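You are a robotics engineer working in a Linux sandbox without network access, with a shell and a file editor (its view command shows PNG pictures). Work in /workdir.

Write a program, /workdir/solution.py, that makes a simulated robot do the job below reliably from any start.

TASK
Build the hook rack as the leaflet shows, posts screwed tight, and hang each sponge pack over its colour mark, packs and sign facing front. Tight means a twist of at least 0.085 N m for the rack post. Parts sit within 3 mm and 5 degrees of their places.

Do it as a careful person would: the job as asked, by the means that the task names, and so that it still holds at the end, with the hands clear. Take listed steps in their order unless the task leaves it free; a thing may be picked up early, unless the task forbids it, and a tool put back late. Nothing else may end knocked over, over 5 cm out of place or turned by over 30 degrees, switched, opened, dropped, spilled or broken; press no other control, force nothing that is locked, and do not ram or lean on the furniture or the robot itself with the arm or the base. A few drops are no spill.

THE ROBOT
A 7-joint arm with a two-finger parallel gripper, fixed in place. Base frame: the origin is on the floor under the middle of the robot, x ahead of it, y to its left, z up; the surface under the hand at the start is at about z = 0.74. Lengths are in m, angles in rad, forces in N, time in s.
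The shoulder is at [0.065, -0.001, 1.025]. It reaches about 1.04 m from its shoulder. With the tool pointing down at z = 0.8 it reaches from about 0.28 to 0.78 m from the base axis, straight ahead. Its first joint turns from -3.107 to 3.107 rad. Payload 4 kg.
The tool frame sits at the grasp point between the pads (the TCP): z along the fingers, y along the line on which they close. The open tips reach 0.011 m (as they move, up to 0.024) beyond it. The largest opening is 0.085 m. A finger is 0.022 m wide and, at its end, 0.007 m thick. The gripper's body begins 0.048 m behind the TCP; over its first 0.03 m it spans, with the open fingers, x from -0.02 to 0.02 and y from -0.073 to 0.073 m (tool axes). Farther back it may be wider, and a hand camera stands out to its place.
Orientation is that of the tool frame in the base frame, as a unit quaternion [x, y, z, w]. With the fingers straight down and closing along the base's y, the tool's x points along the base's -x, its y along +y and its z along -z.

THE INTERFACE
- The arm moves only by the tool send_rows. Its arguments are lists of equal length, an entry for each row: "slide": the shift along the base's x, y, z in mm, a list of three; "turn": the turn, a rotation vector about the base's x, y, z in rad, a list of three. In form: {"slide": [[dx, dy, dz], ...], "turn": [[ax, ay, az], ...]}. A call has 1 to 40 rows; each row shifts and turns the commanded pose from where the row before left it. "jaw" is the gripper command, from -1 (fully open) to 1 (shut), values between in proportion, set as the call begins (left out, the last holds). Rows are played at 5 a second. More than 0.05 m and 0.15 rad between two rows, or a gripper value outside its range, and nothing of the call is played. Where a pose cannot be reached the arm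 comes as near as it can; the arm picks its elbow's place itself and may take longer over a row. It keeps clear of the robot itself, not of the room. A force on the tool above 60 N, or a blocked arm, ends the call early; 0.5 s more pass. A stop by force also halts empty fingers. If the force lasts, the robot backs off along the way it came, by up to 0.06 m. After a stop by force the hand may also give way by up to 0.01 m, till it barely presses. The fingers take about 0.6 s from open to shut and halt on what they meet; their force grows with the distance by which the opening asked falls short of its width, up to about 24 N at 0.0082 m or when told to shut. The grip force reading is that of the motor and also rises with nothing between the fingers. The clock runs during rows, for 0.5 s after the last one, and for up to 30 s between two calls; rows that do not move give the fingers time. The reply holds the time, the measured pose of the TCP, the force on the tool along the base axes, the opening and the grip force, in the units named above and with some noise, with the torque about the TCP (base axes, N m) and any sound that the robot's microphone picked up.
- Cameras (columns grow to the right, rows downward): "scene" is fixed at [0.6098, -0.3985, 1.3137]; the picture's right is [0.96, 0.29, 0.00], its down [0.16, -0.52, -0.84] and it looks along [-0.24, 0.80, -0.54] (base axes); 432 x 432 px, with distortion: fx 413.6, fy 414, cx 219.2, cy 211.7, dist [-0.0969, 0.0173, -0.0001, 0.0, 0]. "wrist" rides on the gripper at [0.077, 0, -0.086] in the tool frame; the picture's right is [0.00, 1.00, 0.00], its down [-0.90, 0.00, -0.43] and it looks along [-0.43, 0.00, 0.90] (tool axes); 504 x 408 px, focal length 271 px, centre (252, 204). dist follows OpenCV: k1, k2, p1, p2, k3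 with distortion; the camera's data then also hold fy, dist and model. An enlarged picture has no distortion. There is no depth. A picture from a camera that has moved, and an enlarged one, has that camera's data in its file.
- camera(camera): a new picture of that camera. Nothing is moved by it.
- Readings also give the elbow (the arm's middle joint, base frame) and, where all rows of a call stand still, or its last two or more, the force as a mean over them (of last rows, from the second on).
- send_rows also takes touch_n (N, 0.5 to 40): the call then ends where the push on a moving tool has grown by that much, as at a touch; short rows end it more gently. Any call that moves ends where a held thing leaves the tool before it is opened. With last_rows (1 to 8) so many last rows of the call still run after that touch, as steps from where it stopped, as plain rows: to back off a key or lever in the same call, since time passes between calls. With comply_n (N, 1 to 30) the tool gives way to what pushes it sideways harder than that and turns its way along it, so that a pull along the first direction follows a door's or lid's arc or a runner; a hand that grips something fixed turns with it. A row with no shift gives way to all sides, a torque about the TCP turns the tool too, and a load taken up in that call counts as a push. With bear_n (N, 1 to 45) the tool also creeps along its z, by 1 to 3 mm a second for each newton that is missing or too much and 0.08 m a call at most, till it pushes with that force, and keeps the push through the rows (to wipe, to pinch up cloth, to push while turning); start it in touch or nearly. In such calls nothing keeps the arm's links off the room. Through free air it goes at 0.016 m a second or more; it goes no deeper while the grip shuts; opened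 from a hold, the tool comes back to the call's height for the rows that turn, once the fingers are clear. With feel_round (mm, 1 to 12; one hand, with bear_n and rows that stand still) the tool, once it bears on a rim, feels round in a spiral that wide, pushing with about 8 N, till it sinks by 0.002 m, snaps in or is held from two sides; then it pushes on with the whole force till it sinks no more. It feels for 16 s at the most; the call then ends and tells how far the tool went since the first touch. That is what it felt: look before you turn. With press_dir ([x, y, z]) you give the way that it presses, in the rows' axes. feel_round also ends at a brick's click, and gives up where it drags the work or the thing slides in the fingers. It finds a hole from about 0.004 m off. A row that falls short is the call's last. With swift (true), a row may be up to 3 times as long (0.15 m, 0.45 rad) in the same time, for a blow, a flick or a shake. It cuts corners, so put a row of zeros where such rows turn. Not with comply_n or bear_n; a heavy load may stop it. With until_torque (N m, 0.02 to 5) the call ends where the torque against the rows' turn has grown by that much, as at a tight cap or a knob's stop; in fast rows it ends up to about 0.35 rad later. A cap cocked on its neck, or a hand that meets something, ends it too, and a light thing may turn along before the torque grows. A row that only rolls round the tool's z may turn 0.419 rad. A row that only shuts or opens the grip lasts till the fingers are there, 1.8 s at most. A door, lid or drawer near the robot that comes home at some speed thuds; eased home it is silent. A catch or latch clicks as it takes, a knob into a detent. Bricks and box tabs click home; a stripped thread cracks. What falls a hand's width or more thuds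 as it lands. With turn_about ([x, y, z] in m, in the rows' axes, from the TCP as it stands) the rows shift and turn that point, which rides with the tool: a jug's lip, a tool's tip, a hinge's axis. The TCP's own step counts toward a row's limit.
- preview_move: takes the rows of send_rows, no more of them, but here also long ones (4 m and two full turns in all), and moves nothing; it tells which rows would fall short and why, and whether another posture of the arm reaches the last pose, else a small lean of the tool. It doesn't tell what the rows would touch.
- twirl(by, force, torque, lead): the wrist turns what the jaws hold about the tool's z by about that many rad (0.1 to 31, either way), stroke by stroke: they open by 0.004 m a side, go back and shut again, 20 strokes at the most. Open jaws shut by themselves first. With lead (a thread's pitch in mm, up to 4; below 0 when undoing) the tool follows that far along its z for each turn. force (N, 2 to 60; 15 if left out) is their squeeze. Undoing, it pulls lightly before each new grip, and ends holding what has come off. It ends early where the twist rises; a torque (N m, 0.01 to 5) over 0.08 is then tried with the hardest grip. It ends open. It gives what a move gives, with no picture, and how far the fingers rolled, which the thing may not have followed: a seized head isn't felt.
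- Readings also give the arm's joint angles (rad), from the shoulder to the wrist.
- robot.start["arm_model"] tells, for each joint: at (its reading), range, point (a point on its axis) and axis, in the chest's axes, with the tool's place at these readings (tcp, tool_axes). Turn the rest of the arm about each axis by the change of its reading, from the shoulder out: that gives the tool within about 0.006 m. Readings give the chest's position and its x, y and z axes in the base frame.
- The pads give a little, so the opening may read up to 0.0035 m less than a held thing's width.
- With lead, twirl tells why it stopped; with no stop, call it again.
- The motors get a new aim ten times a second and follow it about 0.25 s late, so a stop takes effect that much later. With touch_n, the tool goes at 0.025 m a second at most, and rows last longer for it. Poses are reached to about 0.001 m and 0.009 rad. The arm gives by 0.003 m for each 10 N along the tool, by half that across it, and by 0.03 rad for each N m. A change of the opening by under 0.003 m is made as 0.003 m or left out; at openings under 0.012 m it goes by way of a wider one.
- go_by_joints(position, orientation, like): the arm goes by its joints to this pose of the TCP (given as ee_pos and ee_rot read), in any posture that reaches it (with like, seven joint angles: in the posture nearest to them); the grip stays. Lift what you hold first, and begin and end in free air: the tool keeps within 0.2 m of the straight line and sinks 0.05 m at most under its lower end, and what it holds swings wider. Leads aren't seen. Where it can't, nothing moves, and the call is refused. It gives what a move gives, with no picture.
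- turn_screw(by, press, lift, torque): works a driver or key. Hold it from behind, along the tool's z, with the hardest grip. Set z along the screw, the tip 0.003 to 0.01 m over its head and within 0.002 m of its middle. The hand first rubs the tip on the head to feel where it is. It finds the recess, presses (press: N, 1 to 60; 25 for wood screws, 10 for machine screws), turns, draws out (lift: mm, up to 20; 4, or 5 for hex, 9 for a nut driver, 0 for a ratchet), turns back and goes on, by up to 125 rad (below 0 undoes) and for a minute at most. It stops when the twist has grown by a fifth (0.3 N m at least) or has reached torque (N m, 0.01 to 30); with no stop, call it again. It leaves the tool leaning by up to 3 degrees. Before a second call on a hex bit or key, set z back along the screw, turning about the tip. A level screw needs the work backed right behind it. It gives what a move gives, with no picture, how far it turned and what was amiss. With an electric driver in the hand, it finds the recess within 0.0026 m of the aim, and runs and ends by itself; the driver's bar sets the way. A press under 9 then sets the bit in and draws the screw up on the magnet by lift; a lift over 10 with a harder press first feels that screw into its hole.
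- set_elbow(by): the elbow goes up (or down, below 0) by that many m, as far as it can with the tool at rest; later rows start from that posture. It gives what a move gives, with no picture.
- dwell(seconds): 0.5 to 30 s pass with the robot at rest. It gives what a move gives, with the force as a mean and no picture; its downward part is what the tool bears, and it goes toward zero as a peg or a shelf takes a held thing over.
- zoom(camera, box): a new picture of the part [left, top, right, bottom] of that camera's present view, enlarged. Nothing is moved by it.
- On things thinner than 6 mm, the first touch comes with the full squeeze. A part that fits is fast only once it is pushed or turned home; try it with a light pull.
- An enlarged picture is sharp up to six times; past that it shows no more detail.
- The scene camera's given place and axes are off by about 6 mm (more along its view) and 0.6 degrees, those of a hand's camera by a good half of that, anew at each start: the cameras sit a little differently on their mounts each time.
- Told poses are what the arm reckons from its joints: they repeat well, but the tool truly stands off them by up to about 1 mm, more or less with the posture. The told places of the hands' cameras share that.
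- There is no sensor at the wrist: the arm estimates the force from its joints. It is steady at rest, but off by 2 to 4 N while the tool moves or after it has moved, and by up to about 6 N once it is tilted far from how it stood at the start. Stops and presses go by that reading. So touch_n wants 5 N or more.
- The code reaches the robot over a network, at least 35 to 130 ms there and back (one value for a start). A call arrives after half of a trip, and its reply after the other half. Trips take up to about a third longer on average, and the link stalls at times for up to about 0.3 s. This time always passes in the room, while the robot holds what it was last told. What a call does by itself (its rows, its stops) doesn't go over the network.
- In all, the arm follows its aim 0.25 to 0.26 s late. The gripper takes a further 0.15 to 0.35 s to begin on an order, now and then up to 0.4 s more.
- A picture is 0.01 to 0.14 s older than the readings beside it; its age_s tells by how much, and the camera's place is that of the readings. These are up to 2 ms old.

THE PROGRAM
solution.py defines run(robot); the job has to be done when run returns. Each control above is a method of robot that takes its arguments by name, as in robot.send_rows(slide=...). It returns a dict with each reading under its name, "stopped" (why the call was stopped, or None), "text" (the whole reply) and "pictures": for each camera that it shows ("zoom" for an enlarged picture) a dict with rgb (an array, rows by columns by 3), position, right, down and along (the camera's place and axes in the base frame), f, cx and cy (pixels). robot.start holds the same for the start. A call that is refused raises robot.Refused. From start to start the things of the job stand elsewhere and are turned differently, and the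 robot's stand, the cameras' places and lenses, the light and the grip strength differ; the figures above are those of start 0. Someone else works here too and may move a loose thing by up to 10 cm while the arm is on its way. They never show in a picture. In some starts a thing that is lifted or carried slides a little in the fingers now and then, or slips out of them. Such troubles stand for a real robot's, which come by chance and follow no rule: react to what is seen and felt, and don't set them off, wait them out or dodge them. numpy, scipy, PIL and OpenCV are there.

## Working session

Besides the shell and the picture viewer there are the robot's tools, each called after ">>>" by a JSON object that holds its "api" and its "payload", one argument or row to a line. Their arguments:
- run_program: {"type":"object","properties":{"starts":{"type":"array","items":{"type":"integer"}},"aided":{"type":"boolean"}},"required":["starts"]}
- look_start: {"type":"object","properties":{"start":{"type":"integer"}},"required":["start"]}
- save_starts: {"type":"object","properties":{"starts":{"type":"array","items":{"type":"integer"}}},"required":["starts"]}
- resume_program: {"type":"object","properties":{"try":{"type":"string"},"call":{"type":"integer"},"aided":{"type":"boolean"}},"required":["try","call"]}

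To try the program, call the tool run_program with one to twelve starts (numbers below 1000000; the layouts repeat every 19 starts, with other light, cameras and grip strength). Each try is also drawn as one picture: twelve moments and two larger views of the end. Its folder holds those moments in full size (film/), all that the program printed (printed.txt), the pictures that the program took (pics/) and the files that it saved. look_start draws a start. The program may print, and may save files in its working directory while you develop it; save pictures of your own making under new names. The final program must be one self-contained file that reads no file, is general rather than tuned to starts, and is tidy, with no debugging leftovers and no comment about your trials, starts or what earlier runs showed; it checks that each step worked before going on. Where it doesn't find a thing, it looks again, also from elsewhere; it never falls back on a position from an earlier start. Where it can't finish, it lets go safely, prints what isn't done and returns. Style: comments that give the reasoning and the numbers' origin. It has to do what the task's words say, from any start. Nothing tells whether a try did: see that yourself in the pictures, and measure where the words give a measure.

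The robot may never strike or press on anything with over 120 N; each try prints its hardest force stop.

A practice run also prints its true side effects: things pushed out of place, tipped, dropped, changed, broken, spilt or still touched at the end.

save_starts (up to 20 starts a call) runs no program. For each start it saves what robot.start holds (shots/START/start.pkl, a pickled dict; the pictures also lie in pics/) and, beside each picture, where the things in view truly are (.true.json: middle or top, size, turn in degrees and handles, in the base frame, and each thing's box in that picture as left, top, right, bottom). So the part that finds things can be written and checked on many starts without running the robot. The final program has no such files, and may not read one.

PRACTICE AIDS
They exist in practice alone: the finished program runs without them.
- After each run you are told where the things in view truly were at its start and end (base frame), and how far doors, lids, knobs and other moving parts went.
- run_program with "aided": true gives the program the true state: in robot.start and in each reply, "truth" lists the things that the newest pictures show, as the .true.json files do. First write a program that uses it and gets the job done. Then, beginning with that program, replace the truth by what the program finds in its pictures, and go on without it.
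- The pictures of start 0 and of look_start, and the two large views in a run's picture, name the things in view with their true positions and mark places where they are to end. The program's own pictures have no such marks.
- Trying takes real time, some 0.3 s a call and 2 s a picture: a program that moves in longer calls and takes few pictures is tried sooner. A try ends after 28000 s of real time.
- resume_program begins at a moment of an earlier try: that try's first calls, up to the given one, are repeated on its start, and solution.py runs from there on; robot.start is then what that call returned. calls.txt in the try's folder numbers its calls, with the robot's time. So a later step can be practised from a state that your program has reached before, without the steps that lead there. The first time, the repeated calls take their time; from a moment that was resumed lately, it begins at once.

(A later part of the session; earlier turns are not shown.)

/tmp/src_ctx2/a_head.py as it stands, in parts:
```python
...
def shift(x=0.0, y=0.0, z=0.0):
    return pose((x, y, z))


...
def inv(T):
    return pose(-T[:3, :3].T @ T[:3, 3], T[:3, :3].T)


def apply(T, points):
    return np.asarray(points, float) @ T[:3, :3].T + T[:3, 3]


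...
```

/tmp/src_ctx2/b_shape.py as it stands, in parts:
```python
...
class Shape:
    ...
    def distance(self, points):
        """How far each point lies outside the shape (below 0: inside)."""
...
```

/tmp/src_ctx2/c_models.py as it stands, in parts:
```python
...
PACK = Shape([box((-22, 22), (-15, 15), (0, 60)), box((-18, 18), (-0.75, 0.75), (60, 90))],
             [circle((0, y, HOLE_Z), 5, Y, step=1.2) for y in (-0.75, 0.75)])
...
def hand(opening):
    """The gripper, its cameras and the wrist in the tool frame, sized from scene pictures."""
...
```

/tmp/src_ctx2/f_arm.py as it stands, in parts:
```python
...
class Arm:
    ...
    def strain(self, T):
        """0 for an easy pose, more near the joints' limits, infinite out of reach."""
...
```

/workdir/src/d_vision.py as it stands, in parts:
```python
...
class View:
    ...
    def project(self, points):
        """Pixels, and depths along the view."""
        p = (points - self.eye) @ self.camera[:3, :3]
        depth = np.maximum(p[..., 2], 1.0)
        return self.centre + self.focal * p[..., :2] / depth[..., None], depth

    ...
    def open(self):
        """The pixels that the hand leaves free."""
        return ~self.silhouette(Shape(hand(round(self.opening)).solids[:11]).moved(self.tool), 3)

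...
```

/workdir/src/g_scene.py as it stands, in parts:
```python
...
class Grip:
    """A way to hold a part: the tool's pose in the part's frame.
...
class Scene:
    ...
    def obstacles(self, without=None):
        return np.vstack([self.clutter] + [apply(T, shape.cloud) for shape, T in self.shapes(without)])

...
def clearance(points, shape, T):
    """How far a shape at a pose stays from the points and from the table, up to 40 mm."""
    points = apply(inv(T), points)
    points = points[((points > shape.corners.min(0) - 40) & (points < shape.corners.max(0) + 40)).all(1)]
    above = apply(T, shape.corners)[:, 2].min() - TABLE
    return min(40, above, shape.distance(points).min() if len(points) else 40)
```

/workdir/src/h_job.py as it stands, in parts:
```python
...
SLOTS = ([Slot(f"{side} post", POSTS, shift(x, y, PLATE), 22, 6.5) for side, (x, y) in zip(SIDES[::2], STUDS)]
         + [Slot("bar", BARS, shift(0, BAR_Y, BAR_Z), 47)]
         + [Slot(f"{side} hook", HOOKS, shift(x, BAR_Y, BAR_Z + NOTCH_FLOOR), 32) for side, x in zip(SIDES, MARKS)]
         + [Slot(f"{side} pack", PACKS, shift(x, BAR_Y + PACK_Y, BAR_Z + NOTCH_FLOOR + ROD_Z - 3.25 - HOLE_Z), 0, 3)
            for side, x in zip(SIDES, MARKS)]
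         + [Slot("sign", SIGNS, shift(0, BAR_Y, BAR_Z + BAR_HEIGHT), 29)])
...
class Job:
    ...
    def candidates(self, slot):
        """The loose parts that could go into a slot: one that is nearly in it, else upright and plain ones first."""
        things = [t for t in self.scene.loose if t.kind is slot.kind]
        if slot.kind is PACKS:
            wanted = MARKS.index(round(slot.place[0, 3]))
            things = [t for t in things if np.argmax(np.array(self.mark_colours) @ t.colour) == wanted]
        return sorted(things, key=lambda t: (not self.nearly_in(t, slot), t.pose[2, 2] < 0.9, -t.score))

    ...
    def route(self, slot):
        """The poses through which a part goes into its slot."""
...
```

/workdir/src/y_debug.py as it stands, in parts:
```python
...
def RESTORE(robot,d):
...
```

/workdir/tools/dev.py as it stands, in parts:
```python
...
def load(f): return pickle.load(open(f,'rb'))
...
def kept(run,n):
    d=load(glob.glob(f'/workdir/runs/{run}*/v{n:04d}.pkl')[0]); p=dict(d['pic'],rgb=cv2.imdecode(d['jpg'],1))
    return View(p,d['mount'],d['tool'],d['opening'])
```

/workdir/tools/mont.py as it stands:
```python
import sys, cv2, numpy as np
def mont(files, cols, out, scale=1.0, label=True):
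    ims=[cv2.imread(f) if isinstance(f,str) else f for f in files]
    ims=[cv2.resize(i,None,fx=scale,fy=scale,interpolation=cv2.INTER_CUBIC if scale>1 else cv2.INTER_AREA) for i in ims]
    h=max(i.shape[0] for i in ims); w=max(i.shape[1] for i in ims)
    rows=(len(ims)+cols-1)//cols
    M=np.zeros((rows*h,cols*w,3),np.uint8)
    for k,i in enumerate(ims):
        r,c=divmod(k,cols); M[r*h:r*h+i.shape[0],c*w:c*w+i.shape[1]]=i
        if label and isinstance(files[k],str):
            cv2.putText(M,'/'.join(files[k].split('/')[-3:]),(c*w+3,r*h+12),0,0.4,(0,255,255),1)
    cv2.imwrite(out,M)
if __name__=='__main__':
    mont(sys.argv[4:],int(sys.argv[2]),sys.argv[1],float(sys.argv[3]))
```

>>> {"api": "run_program", "payload": {
  "starts": [0,1,3,5],
  "aided": true
}}

```text
start 0: the program ran to its end; ended at 1711 s after 935 calls; force stops 0; side effects: none; picture: runs/013_start0/film.png
truly, at the start (base frame, m): hook rack base middle [0.454, 0.356, 0.751], turned -54.0 degrees; notched bar middle [0.325, 0.207, 0.749], turned -48.0 degrees; saddle hook middle [0.518, 0.135, 0.771], turned -49.0 degrees; saddle hook middle [0.547, 0.101, 0.771], turned -49.0 degrees; saddle hook middle [0.576, 0.067, 0.771], turned -49.0 degrees; pink sponge pack middle [0.285, 0.487, 0.785], turned -48.0 degrees; orange sponge pack middle [0.426, 0.595, 0.785], turned -80.0 degrees; purple sponge pack middle [0.184, 0.34, 0.785], turned -29.0 degrees; hook rack sign middle [0.375, 0.274, 0.766], turned -41.0 degrees; rack post middle [0.63, 0.217, 0.75], turned -93.0 degrees; rack post middle [0.666, 0.153, 0.818], turned 148.0 degrees; face powder box middle [0.039, 0.52, 0.752], turned -45.0 degrees; address label middle [0.214, 0.653, 0.815],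 turned -45.0 degrees; mascara box middle [0.106, 0.601, 0.751], turned -45.0 degrees; label feeder middle [0.259, 0.697, 0.777], turned -45.0 degrees; brown carton right bottom flap middle [-0.048, 0.638, 0.744], turned to -0.0 degrees (shut 90.0, open 0.0)
truly, at the end (base frame, m): hook rack base middle [0.455, 0.357, 0.751], turned -54.0 degrees; notched bar middle [0.483, 0.378, 0.881], turned -54.0 degrees; saddle hook middle [0.501, 0.304, 0.877], turned -54.0 degrees; saddle hook middle [0.418, 0.418, 0.877], turned -54.0 degrees; saddle hook middle [0.46, 0.361, 0.877], turned -54.0 degrees; pink sponge pack middle [0.416, 0.417, 0.838], turned -55.0 degrees; orange sponge pack middle [0.346, 0.556, 0.785], turned -29.0 degrees; purple sponge pack middle [0.184, 0.34, 0.785], turned -29.0 degrees; hook rack sign middle [0.375, 0.274, 0.766], turned -41.0 degrees; rack post middle [0.557, 0.276, 0.831], turned -158.0 degrees; rack post middle [0.41, 0.478, 0.831], turned -168.0 degrees; address label middle [0.214, 0.653, 0.815], turned -45.0 degrees; label feeder middle [0.259, 0.697, 0.777], turned -45.0 degrees; mascara box middle [0.106, 0.601, 0.751], turned -45.0 degrees; face powder box middle [0.039, 0.52, 0.752], turned -45.0 degrees; hook rack leaflet middle [0.681, 0.472, 0.873], turned -49.0 degrees
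truly, parts that move: brown carton right bottom flap turns from 90 (shut) to 0 (open) degrees: -0 at the start, -0 to -0 on the way, -0 at the end; brown carton right top flap turns from 90 (shut) to 0 (open) degrees: -0 at the start, -0 to -0 on the way, -0 at the end; brown carton back bottom flap turns from 90 (shut) to 0 (open) degrees: 0 at the start, 0 to 0 on the way, 0 at the end; brown carton right wall turns from 90 (shut) to 0 (open) degrees: 2 at the start, 2 to 2 on the way, 2 at the end
Setback: the arm stopped: stopped in row 14: the held thing left the tool; the 
Setback: no hook is to be found
Setback: no grip takes the pack to its place
Setback: no grip takes the pack to its place
Setback: no grip takes the pack to its place
Setback: no grip takes the pack to its place
Setback: no grip takes the pack to its place
('NOT DONE', 'middle pack')

start 1: the program ran to its end; ended at 320 s after 116 calls; force stops 0; side effects: none; picture: runs/013_start1/film.png
truly, at the start (base frame, m): hook rack base middle [0.542, 0.308, 0.751], turned 126.0 degrees; notched bar middle [0.367, 0.169, 0.749], turned -37.0 degrees; saddle hook middle [0.567, 0.018, 0.771], turned -22.0 degrees; saddle hook middle [0.608, 0.001, 0.771], turned -22.0 degrees; saddle hook middle [0.65, -0.016, 0.771], turned -22.0 degrees; pink sponge pack middle [0.309, 0.378, 0.785], turned -41.0 degrees; orange sponge pack middle [0.326, 0.466, 0.785], turned -81.0 degrees; purple sponge pack middle [0.236, 0.346, 0.785], turned -4.0 degrees; hook rack sign middle [0.431, 0.227, 0.766], turned -50.0 degrees; rack post middle [0.72, 0.2, 0.818], turned 125.0 degrees; rack post middle [0.773, 0.133, 0.75], turned 39.0 degrees; address label middle [0.285, 0.582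, 0.815], turned -45.0 degrees
truly, at the end (base frame, m): hook rack base middle [0.542, 0.308, 0.751], turned 126.0 degrees; notched bar middle [0.367, 0.169, 0.749], turned -37.0 degrees; saddle hook middle [0.567, 0.018, 0.771], turned -22.0 degrees; saddle hook middle [0.608, 0.001, 0.771], turned -22.0 degrees; saddle hook middle [0.65, -0.016, 0.771], turned -22.0 degrees; pink sponge pack middle [0.309, 0.378, 0.785], turned -41.0 degrees; orange sponge pack middle [0.326, 0.466, 0.785], turned -81.0 degrees; purple sponge pack middle [0.236, 0.346, 0.785], turned -4.0 degrees; hook rack sign middle [0.431, 0.227, 0.766], turned -50.0 degrees; rack post middle [0.588, 0.187, 0.831], turned 136.0 degrees; rack post middle [0.773, 0.133, 0.75], turned 39.0 degrees; hook holder middle [0.616, 0.021, 0.76], turned -22.0 degrees; hook rack leaflet middle [0.72, 0.488, 0.873], turned -60.0 degrees; roll-on perfume middle [0.849, 0.007, 0.78], turned -45.0 degrees; serum bottle middle [0.892, 0.051, 0.784], turned -45.0 degrees; face cream jar middle [0.8, -0.041, 0.762], turned -45.0 degrees
truly, parts that move: brown carton back bottom flap turns from 90 (shut) to 0 (open) degrees: 0 at the start, 0 to 0 on the way, 0 at the end; brown carton right bottom flap turns from 90 (shut) to 0 (open) degrees: -0 at the start, -0 to -0 on the way, -0 at the end
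Setback: there is no way to grip the post
Setback: there is no way to grip the post
Setback: there is no way to grip the post
Setback: there is no way to grip the post
Setback: there is no way to grip the post
Setback: there is no way to grip the post
Setback: there is no way to grip the post
('NOT DONE', 'right post')

start 3: the program ran to its end; ended at 808 s after 306 calls; force stops 0; side effects: none; picture: runs/013_start3/film.png
truly, at the start (base frame, m): hook rack base middle [0.455, 0.364, 0.751], turned -48.0 degrees; notched bar middle [0.318, 0.21, 0.749], turned -36.0 degrees; saddle hook middle [0.46, 0.072, 0.771], turned -53.0 degrees; saddle hook middle [0.487, 0.037, 0.771], turned -53.0 degrees; saddle hook middle [0.523, -0.012, 0.761], turned 7.0 degrees; pink sponge pack middle [0.2, 0.439, 0.785], turned -20.0 degrees; orange sponge pack middle [0.239, 0.5, 0.785], turned -76.0 degrees; purple sponge pack middle [0.171, 0.368, 0.785], turned 155.0 degrees; hook rack sign middle [0.372, 0.295, 0.766], turned -41.0 degrees; rack post middle [0.584, 0.18, 0.818], turned 130.0 degrees; rack post middle [0.674, 0.171, 0.818], turned 110.0 degrees; hook holder middle [0.504, 0.05, 0.76], turned -53.0 degrees; wrapped soap middle [0.626, -0.074, 0.765], turned -45.0 degrees; lip balm middle [0.679, -0.021, 0.773], turned -45.0 degrees; face cream jar middle [0.73, 0.03, 0.762], turned -45.0 degrees; roll-on perfume middle [0.778, 0.078, 0.78], turned -45.0 degrees
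truly, at the end (base frame, m): hook rack base middle [0.455, 0.363, 0.751], turned -48.0 degrees; notched bar middle [0.481, 0.386, 0.881], turned 132.0 degrees; saddle hook middle [0.46, 0.072, 0.771], turned -53.0 degrees; saddle hook middle [0.487, 0.037, 0.771], turned -53.0 degrees; saddle hook middle [0.523, -0.012, 0.761], turned 7.0 degrees; pink sponge pack middle [0.2, 0.439, 0.785], turned -20.0 degrees; orange sponge pack middle [0.239, 0.5, 0.785], turned -76.0 degrees; purple sponge pack middle [0.171, 0.368, 0.785], turned 155.0 degrees; hook rack sign middle [0.372, 0.295, 0.766], turned -41.0 degrees; rack post middle [0.397, 0.48, 0.831], turned 175.0 degrees; rack post middle [0.565, 0.294, 0.831], turned 125.0 degrees; hook rack leaflet middle [0.653, 0.482, 0.873], turned -55.0 degrees; hook holder middle [0.504, 0.05, 0.76], turned -53.0 degrees; roll-on perfume middle [0.778, 0.078, 0.78], turned -45.0 degrees; face cream jar middle [0.73, 0.03, 0.762], turned -45.0 degrees; serum bottle middle [0.822, 0.122, 0.784], turned -45.0 degrees
truly, parts that move: brown carton back top flap turns from 90 (shut) to 0 (open) degrees: 0 at the start, 0 to 0 on the way, 0 at the end; brown carton right top flap turns from 90 (shut) to 0 (open) degrees: -0 at the start, -0 to -0 on the way, -0 at the end; brown carton back bottom flap turns from 90 (shut) to 0 (open) degrees: 0 at the start, 0 to 0 on the way, 0 at the end; brown carton right bottom flap turns from 90 (shut) to 0 (open) degrees: -0 at the start, -0 to -0 on the way, -0 at the end; brown carton back wall turns from 90 (shut) to 0 (open) degrees: 178 at the start, 178 to 178 on the way, 178 at the end; brown carton right wall turns from 90 (shut) to 0 (open) degrees: 2 at the start, 2 to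 2 on the way, 2 at the end
Setback: no hook is to be found
Setback: there is no way to grip the hook
Setback: there is no way to grip the hook
Setback: there is no way to grip the hook
Setback: there is no way to grip the hook
Setback: there is no way to grip the hook
Setback: there is no way to grip the hook
('NOT DONE', 'left hook')

start 5: the program ran to its end; ended at 1148 s after 638 calls; force stops 0; side effects: none; picture: runs/013_start5/film.png
truly, at the start (base frame, m): hook rack base middle [0.465, 0.463, 0.751], turned -55.0 degrees; notched bar middle [0.494, 0.606, 0.749], turned -48.0 degrees; saddle hook middle [0.538, 0.224, 0.771], turned -19.0 degrees; saddle hook middle [0.581, 0.21, 0.771], turned -19.0 degrees; saddle hook middle [0.623, 0.196, 0.771], turned -19.0 degrees; pink sponge pack middle [0.25, 0.587, 0.785], turned -64.0 degrees; orange sponge pack middle [0.342, 0.674, 0.785], turned 152.0 degrees; purple sponge pack middle [0.176, 0.486, 0.785], turned -164.0 degrees; hook rack sign middle [0.388, 0.355, 0.766], turned -40.0 degrees; rack post middle [0.688, 0.347, 0.818], turned 100.0 degrees; rack post middle [0.69, 0.267, 0.818], turned 155.0 degrees; hook holder middle [0.588, 0.231, 0.76], turned -19.0 degrees; lip balm middle [0.714, 0.085, 0.773], turned -45.0 degrees; face cream jar middle [0.765, 0.136, 0.762], turned -45.0 degrees; roll-on perfume middle [0.813, 0.184, 0.78], turned -45.0 degrees; serum bottle middle [0.857, 0.228, 0.784], turned -45.0 degrees
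truly, at the end (base frame, m): hook rack base middle [0.465, 0.463, 0.751], turned -55.0 degrees; notched bar middle [0.494, 0.606, 0.749], turned -48.0 degrees; saddle hook middle [0.538, 0.224, 0.771], turned -19.0 degrees; saddle hook middle [0.581, 0.21, 0.771], turned -19.0 degrees; saddle hook middle [0.623, 0.196, 0.771], turned -19.0 degrees; pink sponge pack middle [0.25, 0.587, 0.785], turned -64.0 degrees; orange sponge pack middle [0.342, 0.674, 0.785], turned 152.0 degrees; purple sponge pack middle [0.176, 0.486, 0.785], turned -164.0 degrees; hook rack sign middle [0.388, 0.355, 0.766], turned -40.0 degrees; rack post middle [0.63, 0.316, 0.818], turned -63.0 degrees; rack post middle [0.572, 0.12, 0.818], turned 152.0 degrees; hook holder middle [0.588, 0.231, 0.76], turned -19.0 degrees; roll-on perfume middle [0.813, 0.184, 0.78], turned -45.0 degrees; face cream jar middle [0.765, 0.136, 0.762], turned -45.0 degrees; lip balm middle [0.714, 0.085, 0.773], turned -45.0 degrees; wrapped soap middle [0.661, 0.032, 0.765], turned -45.0 degrees
truly, parts that move: brown carton back wall turns from 90 (shut) to 0 (open) degrees: 178 at the start, 178 to 178 on the way, 178 at the end; brown carton right wall turns from 90 (shut) to 0 (open) degrees: 2 at the start, 2 to 2 on the way, 2 at the end; brown carton back bottom flap turns from 90 (shut) to 0 (open) degrees: 0 at the start, 0 to 0 on the way, 0 at the end; brown carton right bottom flap turns from 90 (shut) to 0 (open) degrees: -0 at the start, -0 to -0 on the way, -0 at the end
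Setback: no grip takes the post to its place
Setback: no grip takes the post to its place
Setback: no grip takes the post to its place
Setback: no grip takes the post to its place
Setback: no grip takes the post to its place
Setback: no grip takes the post to its place
Setback: no grip takes the post to its place
('NOT DONE', 'left post')
```

```bash
cd /workdir && grep -E "CHECK|TROUBLE|twirl|short|mount|stopped|pushed" runs/013_start0/log.txt | cut -c1-230 | head -60
```

```text
[25] mount [-3.81 -4.13  2.6 ] [4.06 5.45 0.85] [454.6 356.7 738.8] yaw -53.8 z[ 0. -0.  1.] 0.8398915337348213
[59] short 1.97 3.28 [-1.6 -3.7  4.9]
[60] twirl 184.3 2.9 1.9746248005587215 [0.09, 0.24, -0.08] fingers rolled: 15.708; strokes: 6
[61] twirl 246.1 4.7 1.9746248005587215 [-0.27, -0.17, -0.16] fingers rolled: 9.896; strokes: 6; stopped: the twist at the wrist rose to the torque asked for
[70] CHECK left post [-0.21 -0.02  1.02] [0.08 0.06 0.67] 1.0 0.55 258.6
[109] stopped [557.2 275.5 923. ] [-0.1 -0.4  0.2] 0.0 stopped in row 14: the held thing left the tool; the commanded pose is now the measured on None
[109] TROUBLE the arm stopped: stopped in row 14: the held thing left the tool; the commanded pose is now the measured one
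[161] stopped [557.5 275.7 875.6] [-0.4 -0.8  0.1] 14.1 stopped in row 13: the force on the tool changed by as much as was asked; the commanded po None
[162] short 4.3 4.27 [-0.4 -0.8  0.1]
[163] twirl 491.3 3.5 4.302381843841387 [-0.04, 0.41, -0.04] fingers rolled: 16.057; strokes: 6
[164] twirl 552.0 5.1 4.302381843841387 [-0.43, 0.08, -0.07] fingers rolled: 9.477; strokes: 6; stopped: the twist at the wrist rose to the torque asked for
[173] CHECK right post [0.07 0.11 0.8 ] [ 0.07 -0.03  1.64] 0.8 0.54 564.1
[212] short 0.45 0.69 [-0.4 -1.1  0.5]
[221] CHECK bar [-0.44 -0.01  0.9 ] [ 0.88  0.2  -0.09] 1.0 0.61 634.6
[250] short 1.12 1.32 [-0.8  0.   0.4]
[259] CHECK left hook [-1.24 -0.63 -0.  ] [ 3.05  0.18 -0.02] 2.0 0.73 689.8
[279] short 0.32 0.36 [-0.4 -1.6 -0.9]
[288] CHECK middle hook [-0.   -0.43 -0.36] [2.92 0.26 0.04] 1.8 0.74 736.8
[357] TROUBLE no hook is to be found
[401] short 0.42 0.57 [ 1.2 -0.7 -2.5]
[410] CHECK right hook [-0.12 -0.57 -0.07] [2.86 0.26 0.25] 1.5 0.71 939.7
[431] short 1.52 1.49 [-1.5 -0.1 -2.9]
[440] CHECK left pack [-0.19  2.24 -0.44] [ 0.35  0.11 -0.7 ] 2.0 0.65 984.2
[550] TROUBLE no grip takes the pack to its place
[644] TROUBLE no grip takes the pack to its place
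[747] TROUBLE no grip takes the pack to its place
[850] TROUBLE no grip takes the pack to its place
[935] TROUBLE no grip takes the pack to its place
```

```bash
cd /workdir && sed -n '/^\[288\] CHECK/,/^\[401\]/p' runs/013_start0/log.txt | cut -c1-330 | head -40; echo; sed -n '/CHECK bar/,$p' runs/013_start3/log.txt | cut -c1-330 | head -36
```

```text
[288] CHECK middle hook [-0.   -0.43 -0.36] [2.92 0.26 0.04] 1.8 0.74 736.8
[288] SNAP 5 1 time 736.8
[294] close right hook [657.3  52.6 765.2] yaw -47.4 z[-0.31 -0.07  0.95] 0.21 [-0.08  0.78 -0.22]
[294] stock [('sign', [375.0, 274.0, 764.0], 0.69), ('pack', [427.0, 596.0, 784.0], 0.65), ('pack', [285.0, 488.0, 784.0], 0.62), ('pack', [184.0, 341.0, 784.0], 0.6), ('holder', [564.0, 116.0, 758.0], 0.66), ('hook', [679.0, 70.0, 751.0], 0.47)]
[303] close right hook [697.9  91.1 761.8] yaw -47.0 z[-0.22 -0.07  0.97] 0.19 [ 0.2   1.37 -2.48]
[303] stock [('sign', [375.0, 274.0, 764.0], 0.69), ('pack', [427.0, 596.0, 784.0], 0.65), ('pack', [285.0, 488.0, 784.0], 0.62), ('pack', [184.0, 341.0, 784.0], 0.6), ('holder', [564.0, 116.0, 759.0], 0.68), ('hook', [789.0, 171.0, 772.0], 0.66)]
[312] close right hook [810.1 189.9 781.3] yaw -44.5 z[ 0.13 -0.15  0.98] 0.16 [-0.02 -0.03  0.46]
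[312] stock [('sign', [375.0, 274.0, 764.0], 0.69), ('pack', [427.0, 596.0, 784.0], 0.65), ('pack', [285.0, 488.0, 784.0], 0.62), ('pack', [184.0, 341.0, 784.0], 0.6), ('holder', [564.0, 116.0, 759.0], 0.68), ('hook', [758.0, 306.0, 748.0], 0.71)]
[321] close right hook [779.6 293.2 741.9] yaw -70.4 z[0.78 0.63 0.06] 0.36 [-2.8   4.16 -2.04]
[321] stock [('sign', [375.0, 274.0, 764.0], 0.69), ('pack', [427.0, 596.0, 784.0], 0.65), ('pack', [285.0, 488.0, 784.0], 0.62), ('pack', [184.0, 341.0, 784.0], 0.6), ('holder', [564.0, 116.0, 759.0], 0.68), ('hook', [749.0, 146.0, 751.0], 0.36)]
[330] close right hook [759.4 159.4 739.4] yaw 137.6 z[-0.09  0.14 -0.99] 0.21 [-8.7  -8.53 -4.98]
[330] stock [('sign', [375.0, 274.0, 764.0], 0.69), ('pack', [427.0, 596.0, 784.0], 0.65), ('pack', [285.0, 488.0, 784.0], 0.62), ('pack', [184.0, 341.0, 784.0], 0.6), ('holder', [564.0, 116.0, 759.0], 0.68), ('hook', [728.0, 283.0, 749.0], 0.36)]
[339] close right hook [743.3 264.6 765. ] yaw -137.0 z[-0.3   0.28  0.91] 0.12 [ 0.42 -0.93 -3.25]
[339] stock [('sign', [375.0, 274.0, 764.0], 0.69), ('pack', [427.0, 596.0, 784.0], 0.65), ('pack', [285.0, 488.0, 784.0], 0.62), ('pack', [184.0, 341.0, 784.0], 0.6), ('holder', [564.0, 116.0, 759.0], 0.68), ('hook', [815.0, 206.0, 744.0], 0.37)]
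[348] close right hook [844.5 234.2 751. ] yaw -44.8 z[ 0.08 -0.08  0.99] 0.28 [ 8.76  7.97 -1.18]
[348] stock [('sign', [375.0, 274.0, 764.0], 0.69), ('pack', [427.0, 596.0, 784.0], 0.65), ('pack', [285.0, 488.0, 784.0], 0.62), ('pack', [184.0, 341.0, 784.0], 0.6), ('holder', [564.0, 116.0, 759.0], 0.68), ('hook', [847.0, 238.0, 754.0], 0.36)]
[357] close right hook [873.7 267.1 768.4] yaw -39.7 z[-0.04 -0.23  0.97] 0.28 [8.9  9.15 1.  ]
[357] stock [('sign', [375.0, 274.0, 764.0], 0.69), ('pack', [427.0, 596.0, 784.0], 0.65), ('pack', [285.0, 488.0, 784.0], 0.62), ('pack', [184.0, 341.0, 784.0], 0.6), ('holder', [564.0, 116.0, 759.0], 0.68)]
[357] TROUBLE no hook is to be found
[358] SNAP 5 2 time 846.3
[371] elbow 0.8 [0.869, 0.166, -0.894, 1.861, 0.487, 1.037, -1.234] [0.869, 0.166, -0.894, 1.861, 0.487, 1.037, -1.234] [0.  0.  0.1]
[372] stock [('sign', [375.0, 275.0, 765.0], 0.69), ('pack', [427.0, 596.0, 784.0], 0.67), ('pack', [285.0, 488.0, 784.0], 0.58), ('pack', [184.0, 341.0, 783.0], 0.62), ('holder', [565.0, 117.0, 759.0], 0.67), ('hook', [613.0, 9.0, 764.0], 0.39)]
[378] close right hook [623.3  20.6 767.6] yaw -48.5 z[-0.21 -0.01  0.98] 0.17 [-8.59 -7.64 -9.37]
[378] stock [('sign', [375.0, 275.0, 765.0], 0.69), ('pack', [427.0, 596.0, 784.0], 0.67), ('pack', [285.0, 488.0, 784.0], 0.58), ('pack', [184.0, 341.0, 783.0], 0.62), ('holder', [564.0, 117.0, 759.0], 0.66), ('hook', [518.0, 137.0, 768.0], 0.63)]
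[387] close right hook [539.6 155.4 779. ] yaw -48.7 z[-0.04 -0.04  1.  ] 0.58 [-0.13  0.1   1.1 ]
[387] plan hook True 0.53 (12.6, 28.6, array([ 0.,  0., -1.]), array([494.59,  -0.05,   0.68,  -1.1 ]), array([595.04,  -0.  ,   1.15,  -1.54]))
[390] hover 15 [540.  154.8 779. ] yaw -48.5 z[-0.04 -0.04  1.  ] 0.67
[392] hover 0 [540.1 154.8 779. ] yaw -48.4 z[-0.04 -0.04  1.  ] 0.61
[394] closed 12.8 23.8 [-0.8  0.5 -0.4]
[396] hold [-1.04 -0.53 -0.38] [-0.02  2.17  0.24] 0.59
[398] hold [-1.09 -0.25  0.18] [-0.35  0.49  0.3 ] 0.69
[399] rack [ 0.03 -0.1  -0.01] 0.02 0.75
[401] hold [-0.88 -0.33 -0.14] [-0.33  1.49  0.27] 0.71

[135] CHECK bar [ 0.36 -0.13  0.29] [-0.5  -0.18 -0.07] 0.4 0.69 479.4
[135] SNAP 3 0 time 479.4
[141] close left hook [124.5 605.7 753.4] yaw -45.3 z[ 0.26 -0.29  0.92] 0.17 [-5.11 -4.3  -2.18]
[141] stock [('sign', [371.0, 294.0, 766.0], 0.77), ('pack', [238.0, 498.0, 785.0], 0.71), ('pack', [200.0, 438.0, 785.0], 0.75), ('pack', [170.0, 366.0, 785.0], 0.66), ('holder', [503.0, 49.0, 760.0], 0.61), ('hook', [46.0, 634.0, 751.0], 0.41), ('hook', [110.0, 607.0, 749.0], 0.34), ('hook', [6.0, 598.0, 755.0], 0.33)]
[150] close left hook [ 67.6 654.4 761.2] yaw -45.2 z[-0.06  0.05  1.  ] 0.19 [ 1.4  -0.8   2.05]
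[150] stock [('sign', [371.0, 294.0, 766.0], 0.77), ('pack', [238.0, 498.0, 785.0], 0.71), ('pack', [200.0, 438.0, 785.0], 0.75), ('pack', [170.0, 366.0, 785.0], 0.66), ('holder', [503.0, 49.0, 760.0], 0.61)]
[163] elbow 1.5 [0.733, 0.215, -1.086, 1.852, 0.557, 1.072, -1.292] [0.993, 0.141, -0.744, 1.857, 0.445, 1.023, -1.183] [ 0.1 -0.1  0.2]
[164] stock [('sign', [371.0, 294.0, 766.0], 0.78), ('pack', [238.0, 498.0, 785.0], 0.67), ('pack', [200.0, 438.0, 785.0], 0.7), ('pack', [170.0, 366.0, 785.0], 0.67), ('holder', [503.0, 49.0, 759.0], 0.61), ('hook', [106.0, 594.0, 743.0], 0.46), ('hook', [682.0, 75.0, 754.0], 0.4), ('hook', [680.0, 75.0, 752.0], 0.36)]
[166] elbow 1.4 [0.78, 0.586, -0.723, 1.864, 0.613, 0.627, -0.339] [0.948, 0.518, -0.461, 1.873, 0.347, 0.559, -0.106] [-0.3 -0.3  0. ]
[174] close left hook [136.8 619.5 751.6] yaw -45.9 z[ 0.23 -0.24  0.94] 0.13 [7.89 7.47 0.85]
[174] stock [('sign', [371.0, 294.0, 766.0], 0.78), ('pack', [238.0, 498.0, 785.0], 0.67), ('pack', [200.0, 438.0, 786.0], 0.74), ('pack', [170.0, 366.0, 785.0], 0.67), ('holder', [503.0, 49.0, 759.0], 0.61), ('hook', [682.0, 75.0, 754.0], 0.4), ('hook', [680.0, 75.0, 752.0], 0.36), ('hook', [231.0, 623.0, 771.0], 0.36)]
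[183] close left hook [659.7  56.9 766. ] yaw 130.6 z[0.24 0.19 0.95] 0.22 [-1.14 -1.49 -2.48]
[183] stock [('sign', [371.0, 294.0, 766.0], 0.78), ('pack', [238.0, 498.0, 785.0], 0.67), ('pack', [200.0, 438.0, 786.0], 0.74), ('pack', [170.0, 366.0, 785.0], 0.67), ('holder', [503.0, 49.0, 759.0], 0.61), ('hook', [231.0, 623.0, 771.0], 0.36), ('hook', [794.0, 174.0, 776.0], 0.66), ('hook', [793.0, 186.0, 764.0], 0.44)]
[192] close left hook [814.9 194.3 785.8] yaw -44.8 z[ 0.12 -0.13  0.98] 0.22 [0.09 0.56 2.16]
[192] stock [('sign', [371.0, 294.0, 766.0], 0.78), ('pack', [238.0, 498.0, 785.0], 0.67), ('pack', [200.0, 438.0, 786.0], 0.74), ('pack', [170.0, 366.0, 785.0], 0.67), ('holder', [503.0, 49.0, 759.0], 0.61), ('hook', [231.0, 623.0, 771.0], 0.36), ('hook', [684.0, 289.0, 761.0], 0.39), ('hook', [679.0, 285.0, 749.0], 0.37)]
[201] close left hook [211.5 644.4 778.5] yaw 38.9 z[-0.09 -0.15  0.98] 0.07 [-0.14  0.28 -1.68]
[201] stock [('sign', [371.0, 294.0, 766.0], 0.78), ('pack', [238.0, 498.0, 785.0], 0.73), ('pack', [200.0, 438.0, 786.0], 0.74), ('pack', [170.0, 366.0, 785.0], 0.67), ('holder', [503.0, 49.0, 759.0], 0.61), ('hook', [684.0, 289.0, 761.0], 0.39), ('hook', [679.0, 285.0, 749.0], 0.37), ('hook', [112.0, 703.0, 753.0], 0.36)]
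[210] close left hook [132.7 720.2 770.6] yaw -46.1 z[-0.15 -0.22  0.96] 0.14 [ 1.95 -0.42  2.27]
[210] stock [('sign', [371.0, 294.0, 766.0], 0.78), ('pack', [238.0, 498.0, 785.0], 0.73), ('pack', [200.0, 438.0, 786.0], 0.74), ('pack', [170.0, 366.0, 785.0], 0.67), ('holder', [503.0, 49.0, 759.0], 0.61), ('hook', [684.0, 289.0, 761.0], 0.39), ('hook', [679.0, 285.0, 749.0], 0.37), ('hook', [110.0, 587.0, 767.0], 0.42)]
[219] close left hook [ 92.  572.3 774.6] yaw 134.5 z[-0.02  0.05  1.  ] 0.21 [ 3.22  4.85 -1.19]
[219] stock [('sign', [371.0, 294.0, 766.0], 0.78), ('pack', [238.0, 498.0, 785.0], 0.71), ('pack', [200.0, 438.0, 786.0], 0.72), ('pack', [170.0, 366.0, 785.0], 0.67), ('holder', [503.0, 49.0, 759.0], 0.61), ('hook', [684.0, 289.0, 761.0], 0.39), ('hook', [679.0, 285.0, 749.0], 0.37), ('hook', [108.0, 616.0, 768.0], 0.32)]
[219] TROUBLE no hook is to be found
[220] SNAP 3 1 time 663.9
[226] close left hook [123.  631.1 778.1] yaw -48.7 z[-0.12 -0.    0.99] 0.24 [-5.45 -4.29 -0.19]
[226] stock [('sign', [371.0, 294.0, 766.0], 0.78), ('pack', [238.0, 498.0, 785.0], 0.71), ('pack', [200.0, 438.0, 786.0], 0.72), ('pack', [170.0, 366.0, 785.0], 0.67), ('holder', [503.0, 49.0, 759.0], 0.61), ('hook', [684.0, 289.0, 761.0], 0.39), ('hook', [679.0, 285.0, 749.0], 0.37), ('hook', [56.0, 506.0, 760.0], 0.32)]
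[235] close left hook [692.6 260.1 758.6] yaw 74.8 z[-0.85 -0.53 -0.06] 0.1 [ 0.26 -0.16 -0.42]
[235] stock [('sign', [371.0, 294.0, 766.0], 0.78), ('pack', [238.0, 498.0, 785.0], 0.71), ('pack', [200.0, 438.0, 786.0], 0.72), ('pack', [170.0, 366.0, 785.0], 0.67), ('holder', [503.0, 49.0, 759.0], 0.61), ('hook', [56.0, 506.0, 760.0], 0.32), ('hook', [732.0, 282.0, 751.0], 0.32), ('hook', [811.0, 202.0, 744.0], 0.32)]
[244] close left hook [717.  271.5 767.4] yaw 118.9 z[0.3  0.03 0.95] 0.22 [6.75 3.02 0.77]
[244] stock [('sign', [371.0, 294.0, 766.0], 0.78), ('pack', [238.0, 498.0, 785.0], 0.71), ('pack', [200.0, 438.0, 786.0], 0.72), ('pack', [170.0, 366.0, 785.0], 0.67), ('holder', [503.0, 49.0, 759.0], 0.61), ('hook', [56.0, 506.0, 760.0], 0.32), ('hook', [648.0, 406.0, 757.0], 0.42), ('hook', [621.0, 378.0, 751.0], 0.37)]
[253] close left hook [615.7 382.1 752.5] yaw 178.4 z[ 0.54 -0.84  0.05] 0.21 [-12.78  -1.35  -3.16]
[253] stock [('sign', [371.0, 294.0, 766.0], 0.78), ('pack', [238.0, 498.0, 785.0], 0.71), ('pack', [200.0, 438.0, 786.0], 0.72), ('pack', [170.0, 366.0, 785.0], 0.67), ('holder', [503.0, 49.0, 759.0], 0.61), ('hook', [56.0, 506.0, 760.0], 0.32), ('hook', [544.0, 488.0, 758.0], 0.52), ('hook', [498.0, 536.0, 764.0], 0.46)]
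[262] close left hook [560.8 460.7 771.5] yaw -146.8 z[-0.2   0.16  0.97] 0.25 [ 3.42 -4.89 -0.9 ]
[262] stock [('sign', [371.0, 294.0, 766.0], 0.78), ('pack', [238.0, 498.0, 785.0], 0.71), ('pack', [200.0, 438.0, 786.0], 0.72), ('pack', [170.0, 366.0, 785.0], 0.67), ('holder', [503.0, 49.0, 759.0], 0.61), ('hook', [56.0, 506.0, 760.0], 0.32), ('hook', [593.0, 468.0, 748.0], 0.36), ('hook', [620.0, 372.0, 748.0], 0.34)]
[271] close left hook [602.8 394.  759.1] yaw 35.0 z[-0.09 -0.14  0.99] 0.48 [ 0.19 -0.49  1.88]
[271] plan hook True inf None
[271] plan hook False inf None
```

```bash
cd /workdir && cat > /tmp/t1.py <<'E'
exec(open('/workdir/tools/dev.py').read())
job=RESTORE(None,load(sorted(glob.glob('runs/013_start0/snap7_*.pkl'))[0]))
slot=SLOTS[7]; thing=job.candidates(slot)[0]; route=job.route(slot); pts=job.scene.obstacles(thing); B=inv(job.scene.base)
for z,lean in itertools.product((39,46,50),(-45,-30,-15,0,15,30,45)):
    out=[]
    for side in (1,-1):
        g=Grip(np.array((0,0,z+6.)),side*X,side*lean,44,6,0,True,8,0)
        c=[min(clearance(pts,hand(44),P@g.tool) for P in route)]+[min(clearance(pts,hand(o),route[-1]@g.tool@shift(z=-b)) for b in (0,15,30,45,65)) for o in (48,52)]
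        out.append((np.round(c,1).tolist(),round(hand(60).distance(apply(inv(g.tool),PACK.cloud)).min(),1),round(job.arm.strain(route[0]@g.tool),1)))
    print(z,lean,*[' '.join(map(str,o)) for o in out],sep=' | ')
E
python3 /tmp/t1.py
python3 - <<'E'
exec(open('/workdir/tools/dev.py').read())
fs=sorted(glob.glob('runs/013_start3/v00[23]*.pkl')); print([f[-8:-4] for f in fs])
v=kept('013_start3',31); a=v.rgb[:,:,::-1].astype(np.uint8)
v2=kept('013_start0',440); 
mont([a,kept('013_start3',33).rgb[:,:,::-1].astype(np.uint8),kept('013_start0',439).rgb[:,:,::-1].astype(np.uint8)],3,'view/a.png',1)
E
```

```text
39 | -45 | [-12.5, -7.0, -8.0] 8.0 inf | [-12.5, -7.0, -8.0] 8.0 inf
39 | -30 | [-6.7, -7.7, -7.9] 8.0 0.2 | [-6.7, -7.7, -7.9] 8.0 1.4
39 | -15 | [-3.6, -3.6, -3.6] 8.0 0.0 | [-3.6, -3.6, -3.6] 8.0 1.1
39 | 0 | [-0.4, 0.5, -0.1] 8.0 0.0 | [-0.4, 0.5, -0.1] 8.0 1.1
39 | 15 | [1.2, 1.2, -0.6] 8.0 0.2 | [1.2, 1.2, -0.6] 8.0 1.2
39 | 30 | [8.9, 8.5, 8.2] 8.0 inf | [8.9, 8.5, 8.2] 8.0 inf
39 | 45 | [13.0, 11.3, 9.6] 8.0 inf | [13.0, 11.3, 9.6] 8.0 inf
46 | -45 | [-7.6, -6.8, -7.7] 8.0 inf | [-7.6, -6.8, -7.7] 8.0 inf
46 | -30 | [-5.9, -6.5, -6.8] 8.0 0.3 | [-5.9, -6.5, -6.8] 8.0 1.4
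46 | -15 | [-1.8, -1.8, -1.8] 8.0 0.0 | [-1.8, -1.8, -1.8] 8.0 1.1
46 | 0 | [3.3, 2.7, 2.1] 8.0 0.0 | [3.3, 2.7, 2.1] 8.0 1.1
46 | 15 | [4.5, 3.9, 3.3] 8.0 0.1 | [4.5, 3.9, 3.3] 8.0 1.1
46 | 30 | [9.4, 8.9, 8.4] 8.0 inf | [9.4, 8.9, 8.4] 8.0 inf
46 | 45 | [14.2, 12.3, 10.4] 8.0 inf | [14.2, 12.3, 10.4] 8.0 inf
50 | -45 | [-6.6, -6.6, -6.9] 8.0 inf | [-6.6, -6.6, -6.9] 8.0 inf
50 | -30 | [-5.1, -6.3, -6.4] 8.0 0.3 | [-5.1, -6.3, -6.4] 8.0 1.4
50 | -15 | [-0.8, -0.8, -0.8] 8.0 0.0 | [-0.8, -0.8, -0.8] 8.0 1.1
50 | 0 | [6.6, 5.9, 5.4] 8.0 0.0 | [6.6, 5.9, 5.4] 8.0 1.1
50 | 15 | [7.7, 7.0, 6.4] 8.0 0.1 | [7.7, 7.0, 6.4] 8.0 1.0
50 | 30 | [11.1, 10.4, 9.9] 8.0 inf | [11.1, 10.4, 9.9] 8.0 inf
50 | 45 | [14.4, 12.4, 10.4] 8.0 inf | [14.4, 12.4, 10.4] 8.0 inf
['0021', '0022', '0024', '0025', '0027', '0028', '0029', '0032', '0034', '0036', '0038']Traceback (most recent call last):
  File "<stdin>", line 3, in <module>
  File "<string>", line 29, in kept
IndexError: list index out of range
```

View /workdir/view/a.png

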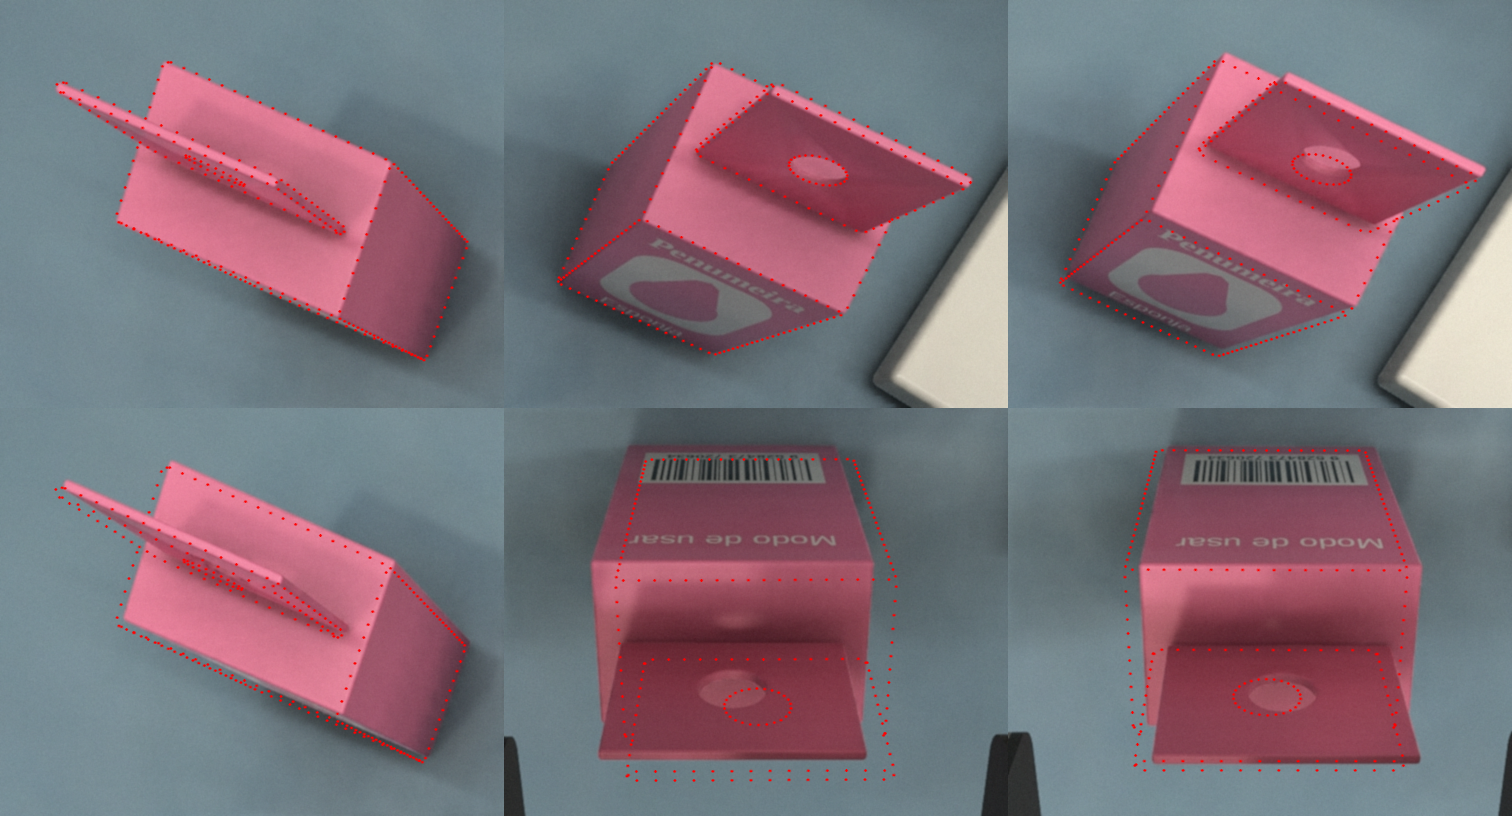

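```bash
cd /workdir && python3 - <<'E'
exec(open('/workdir/tools/dev.py').read())
def crop(run,n,p,r=70,k=3):
    v=kept(run,n); q=v.project(np.array(p,float))[0].round().astype(int); im=np.pad(v.rgb[:,:,::-1].astype(np.uint8),((200,200),(200,200),(0,0)))
    return cv2.resize(im[q[1]+200-r:q[1]+200+r,q[0]+200-r:q[0]+200+r],None,fx=k,fy=k,interpolation=cv2.INTER_CUBIC)
mont([crop('013_start3',32,(500,30,760)),crop('013_start3',34,(500,30,760)),cv2.resize(kept('013_start0',439).rgb[:,:,::-1].astype(np.uint8),(420,420))],3,'view/a.png',1)
E
```

```text
(no output)
```

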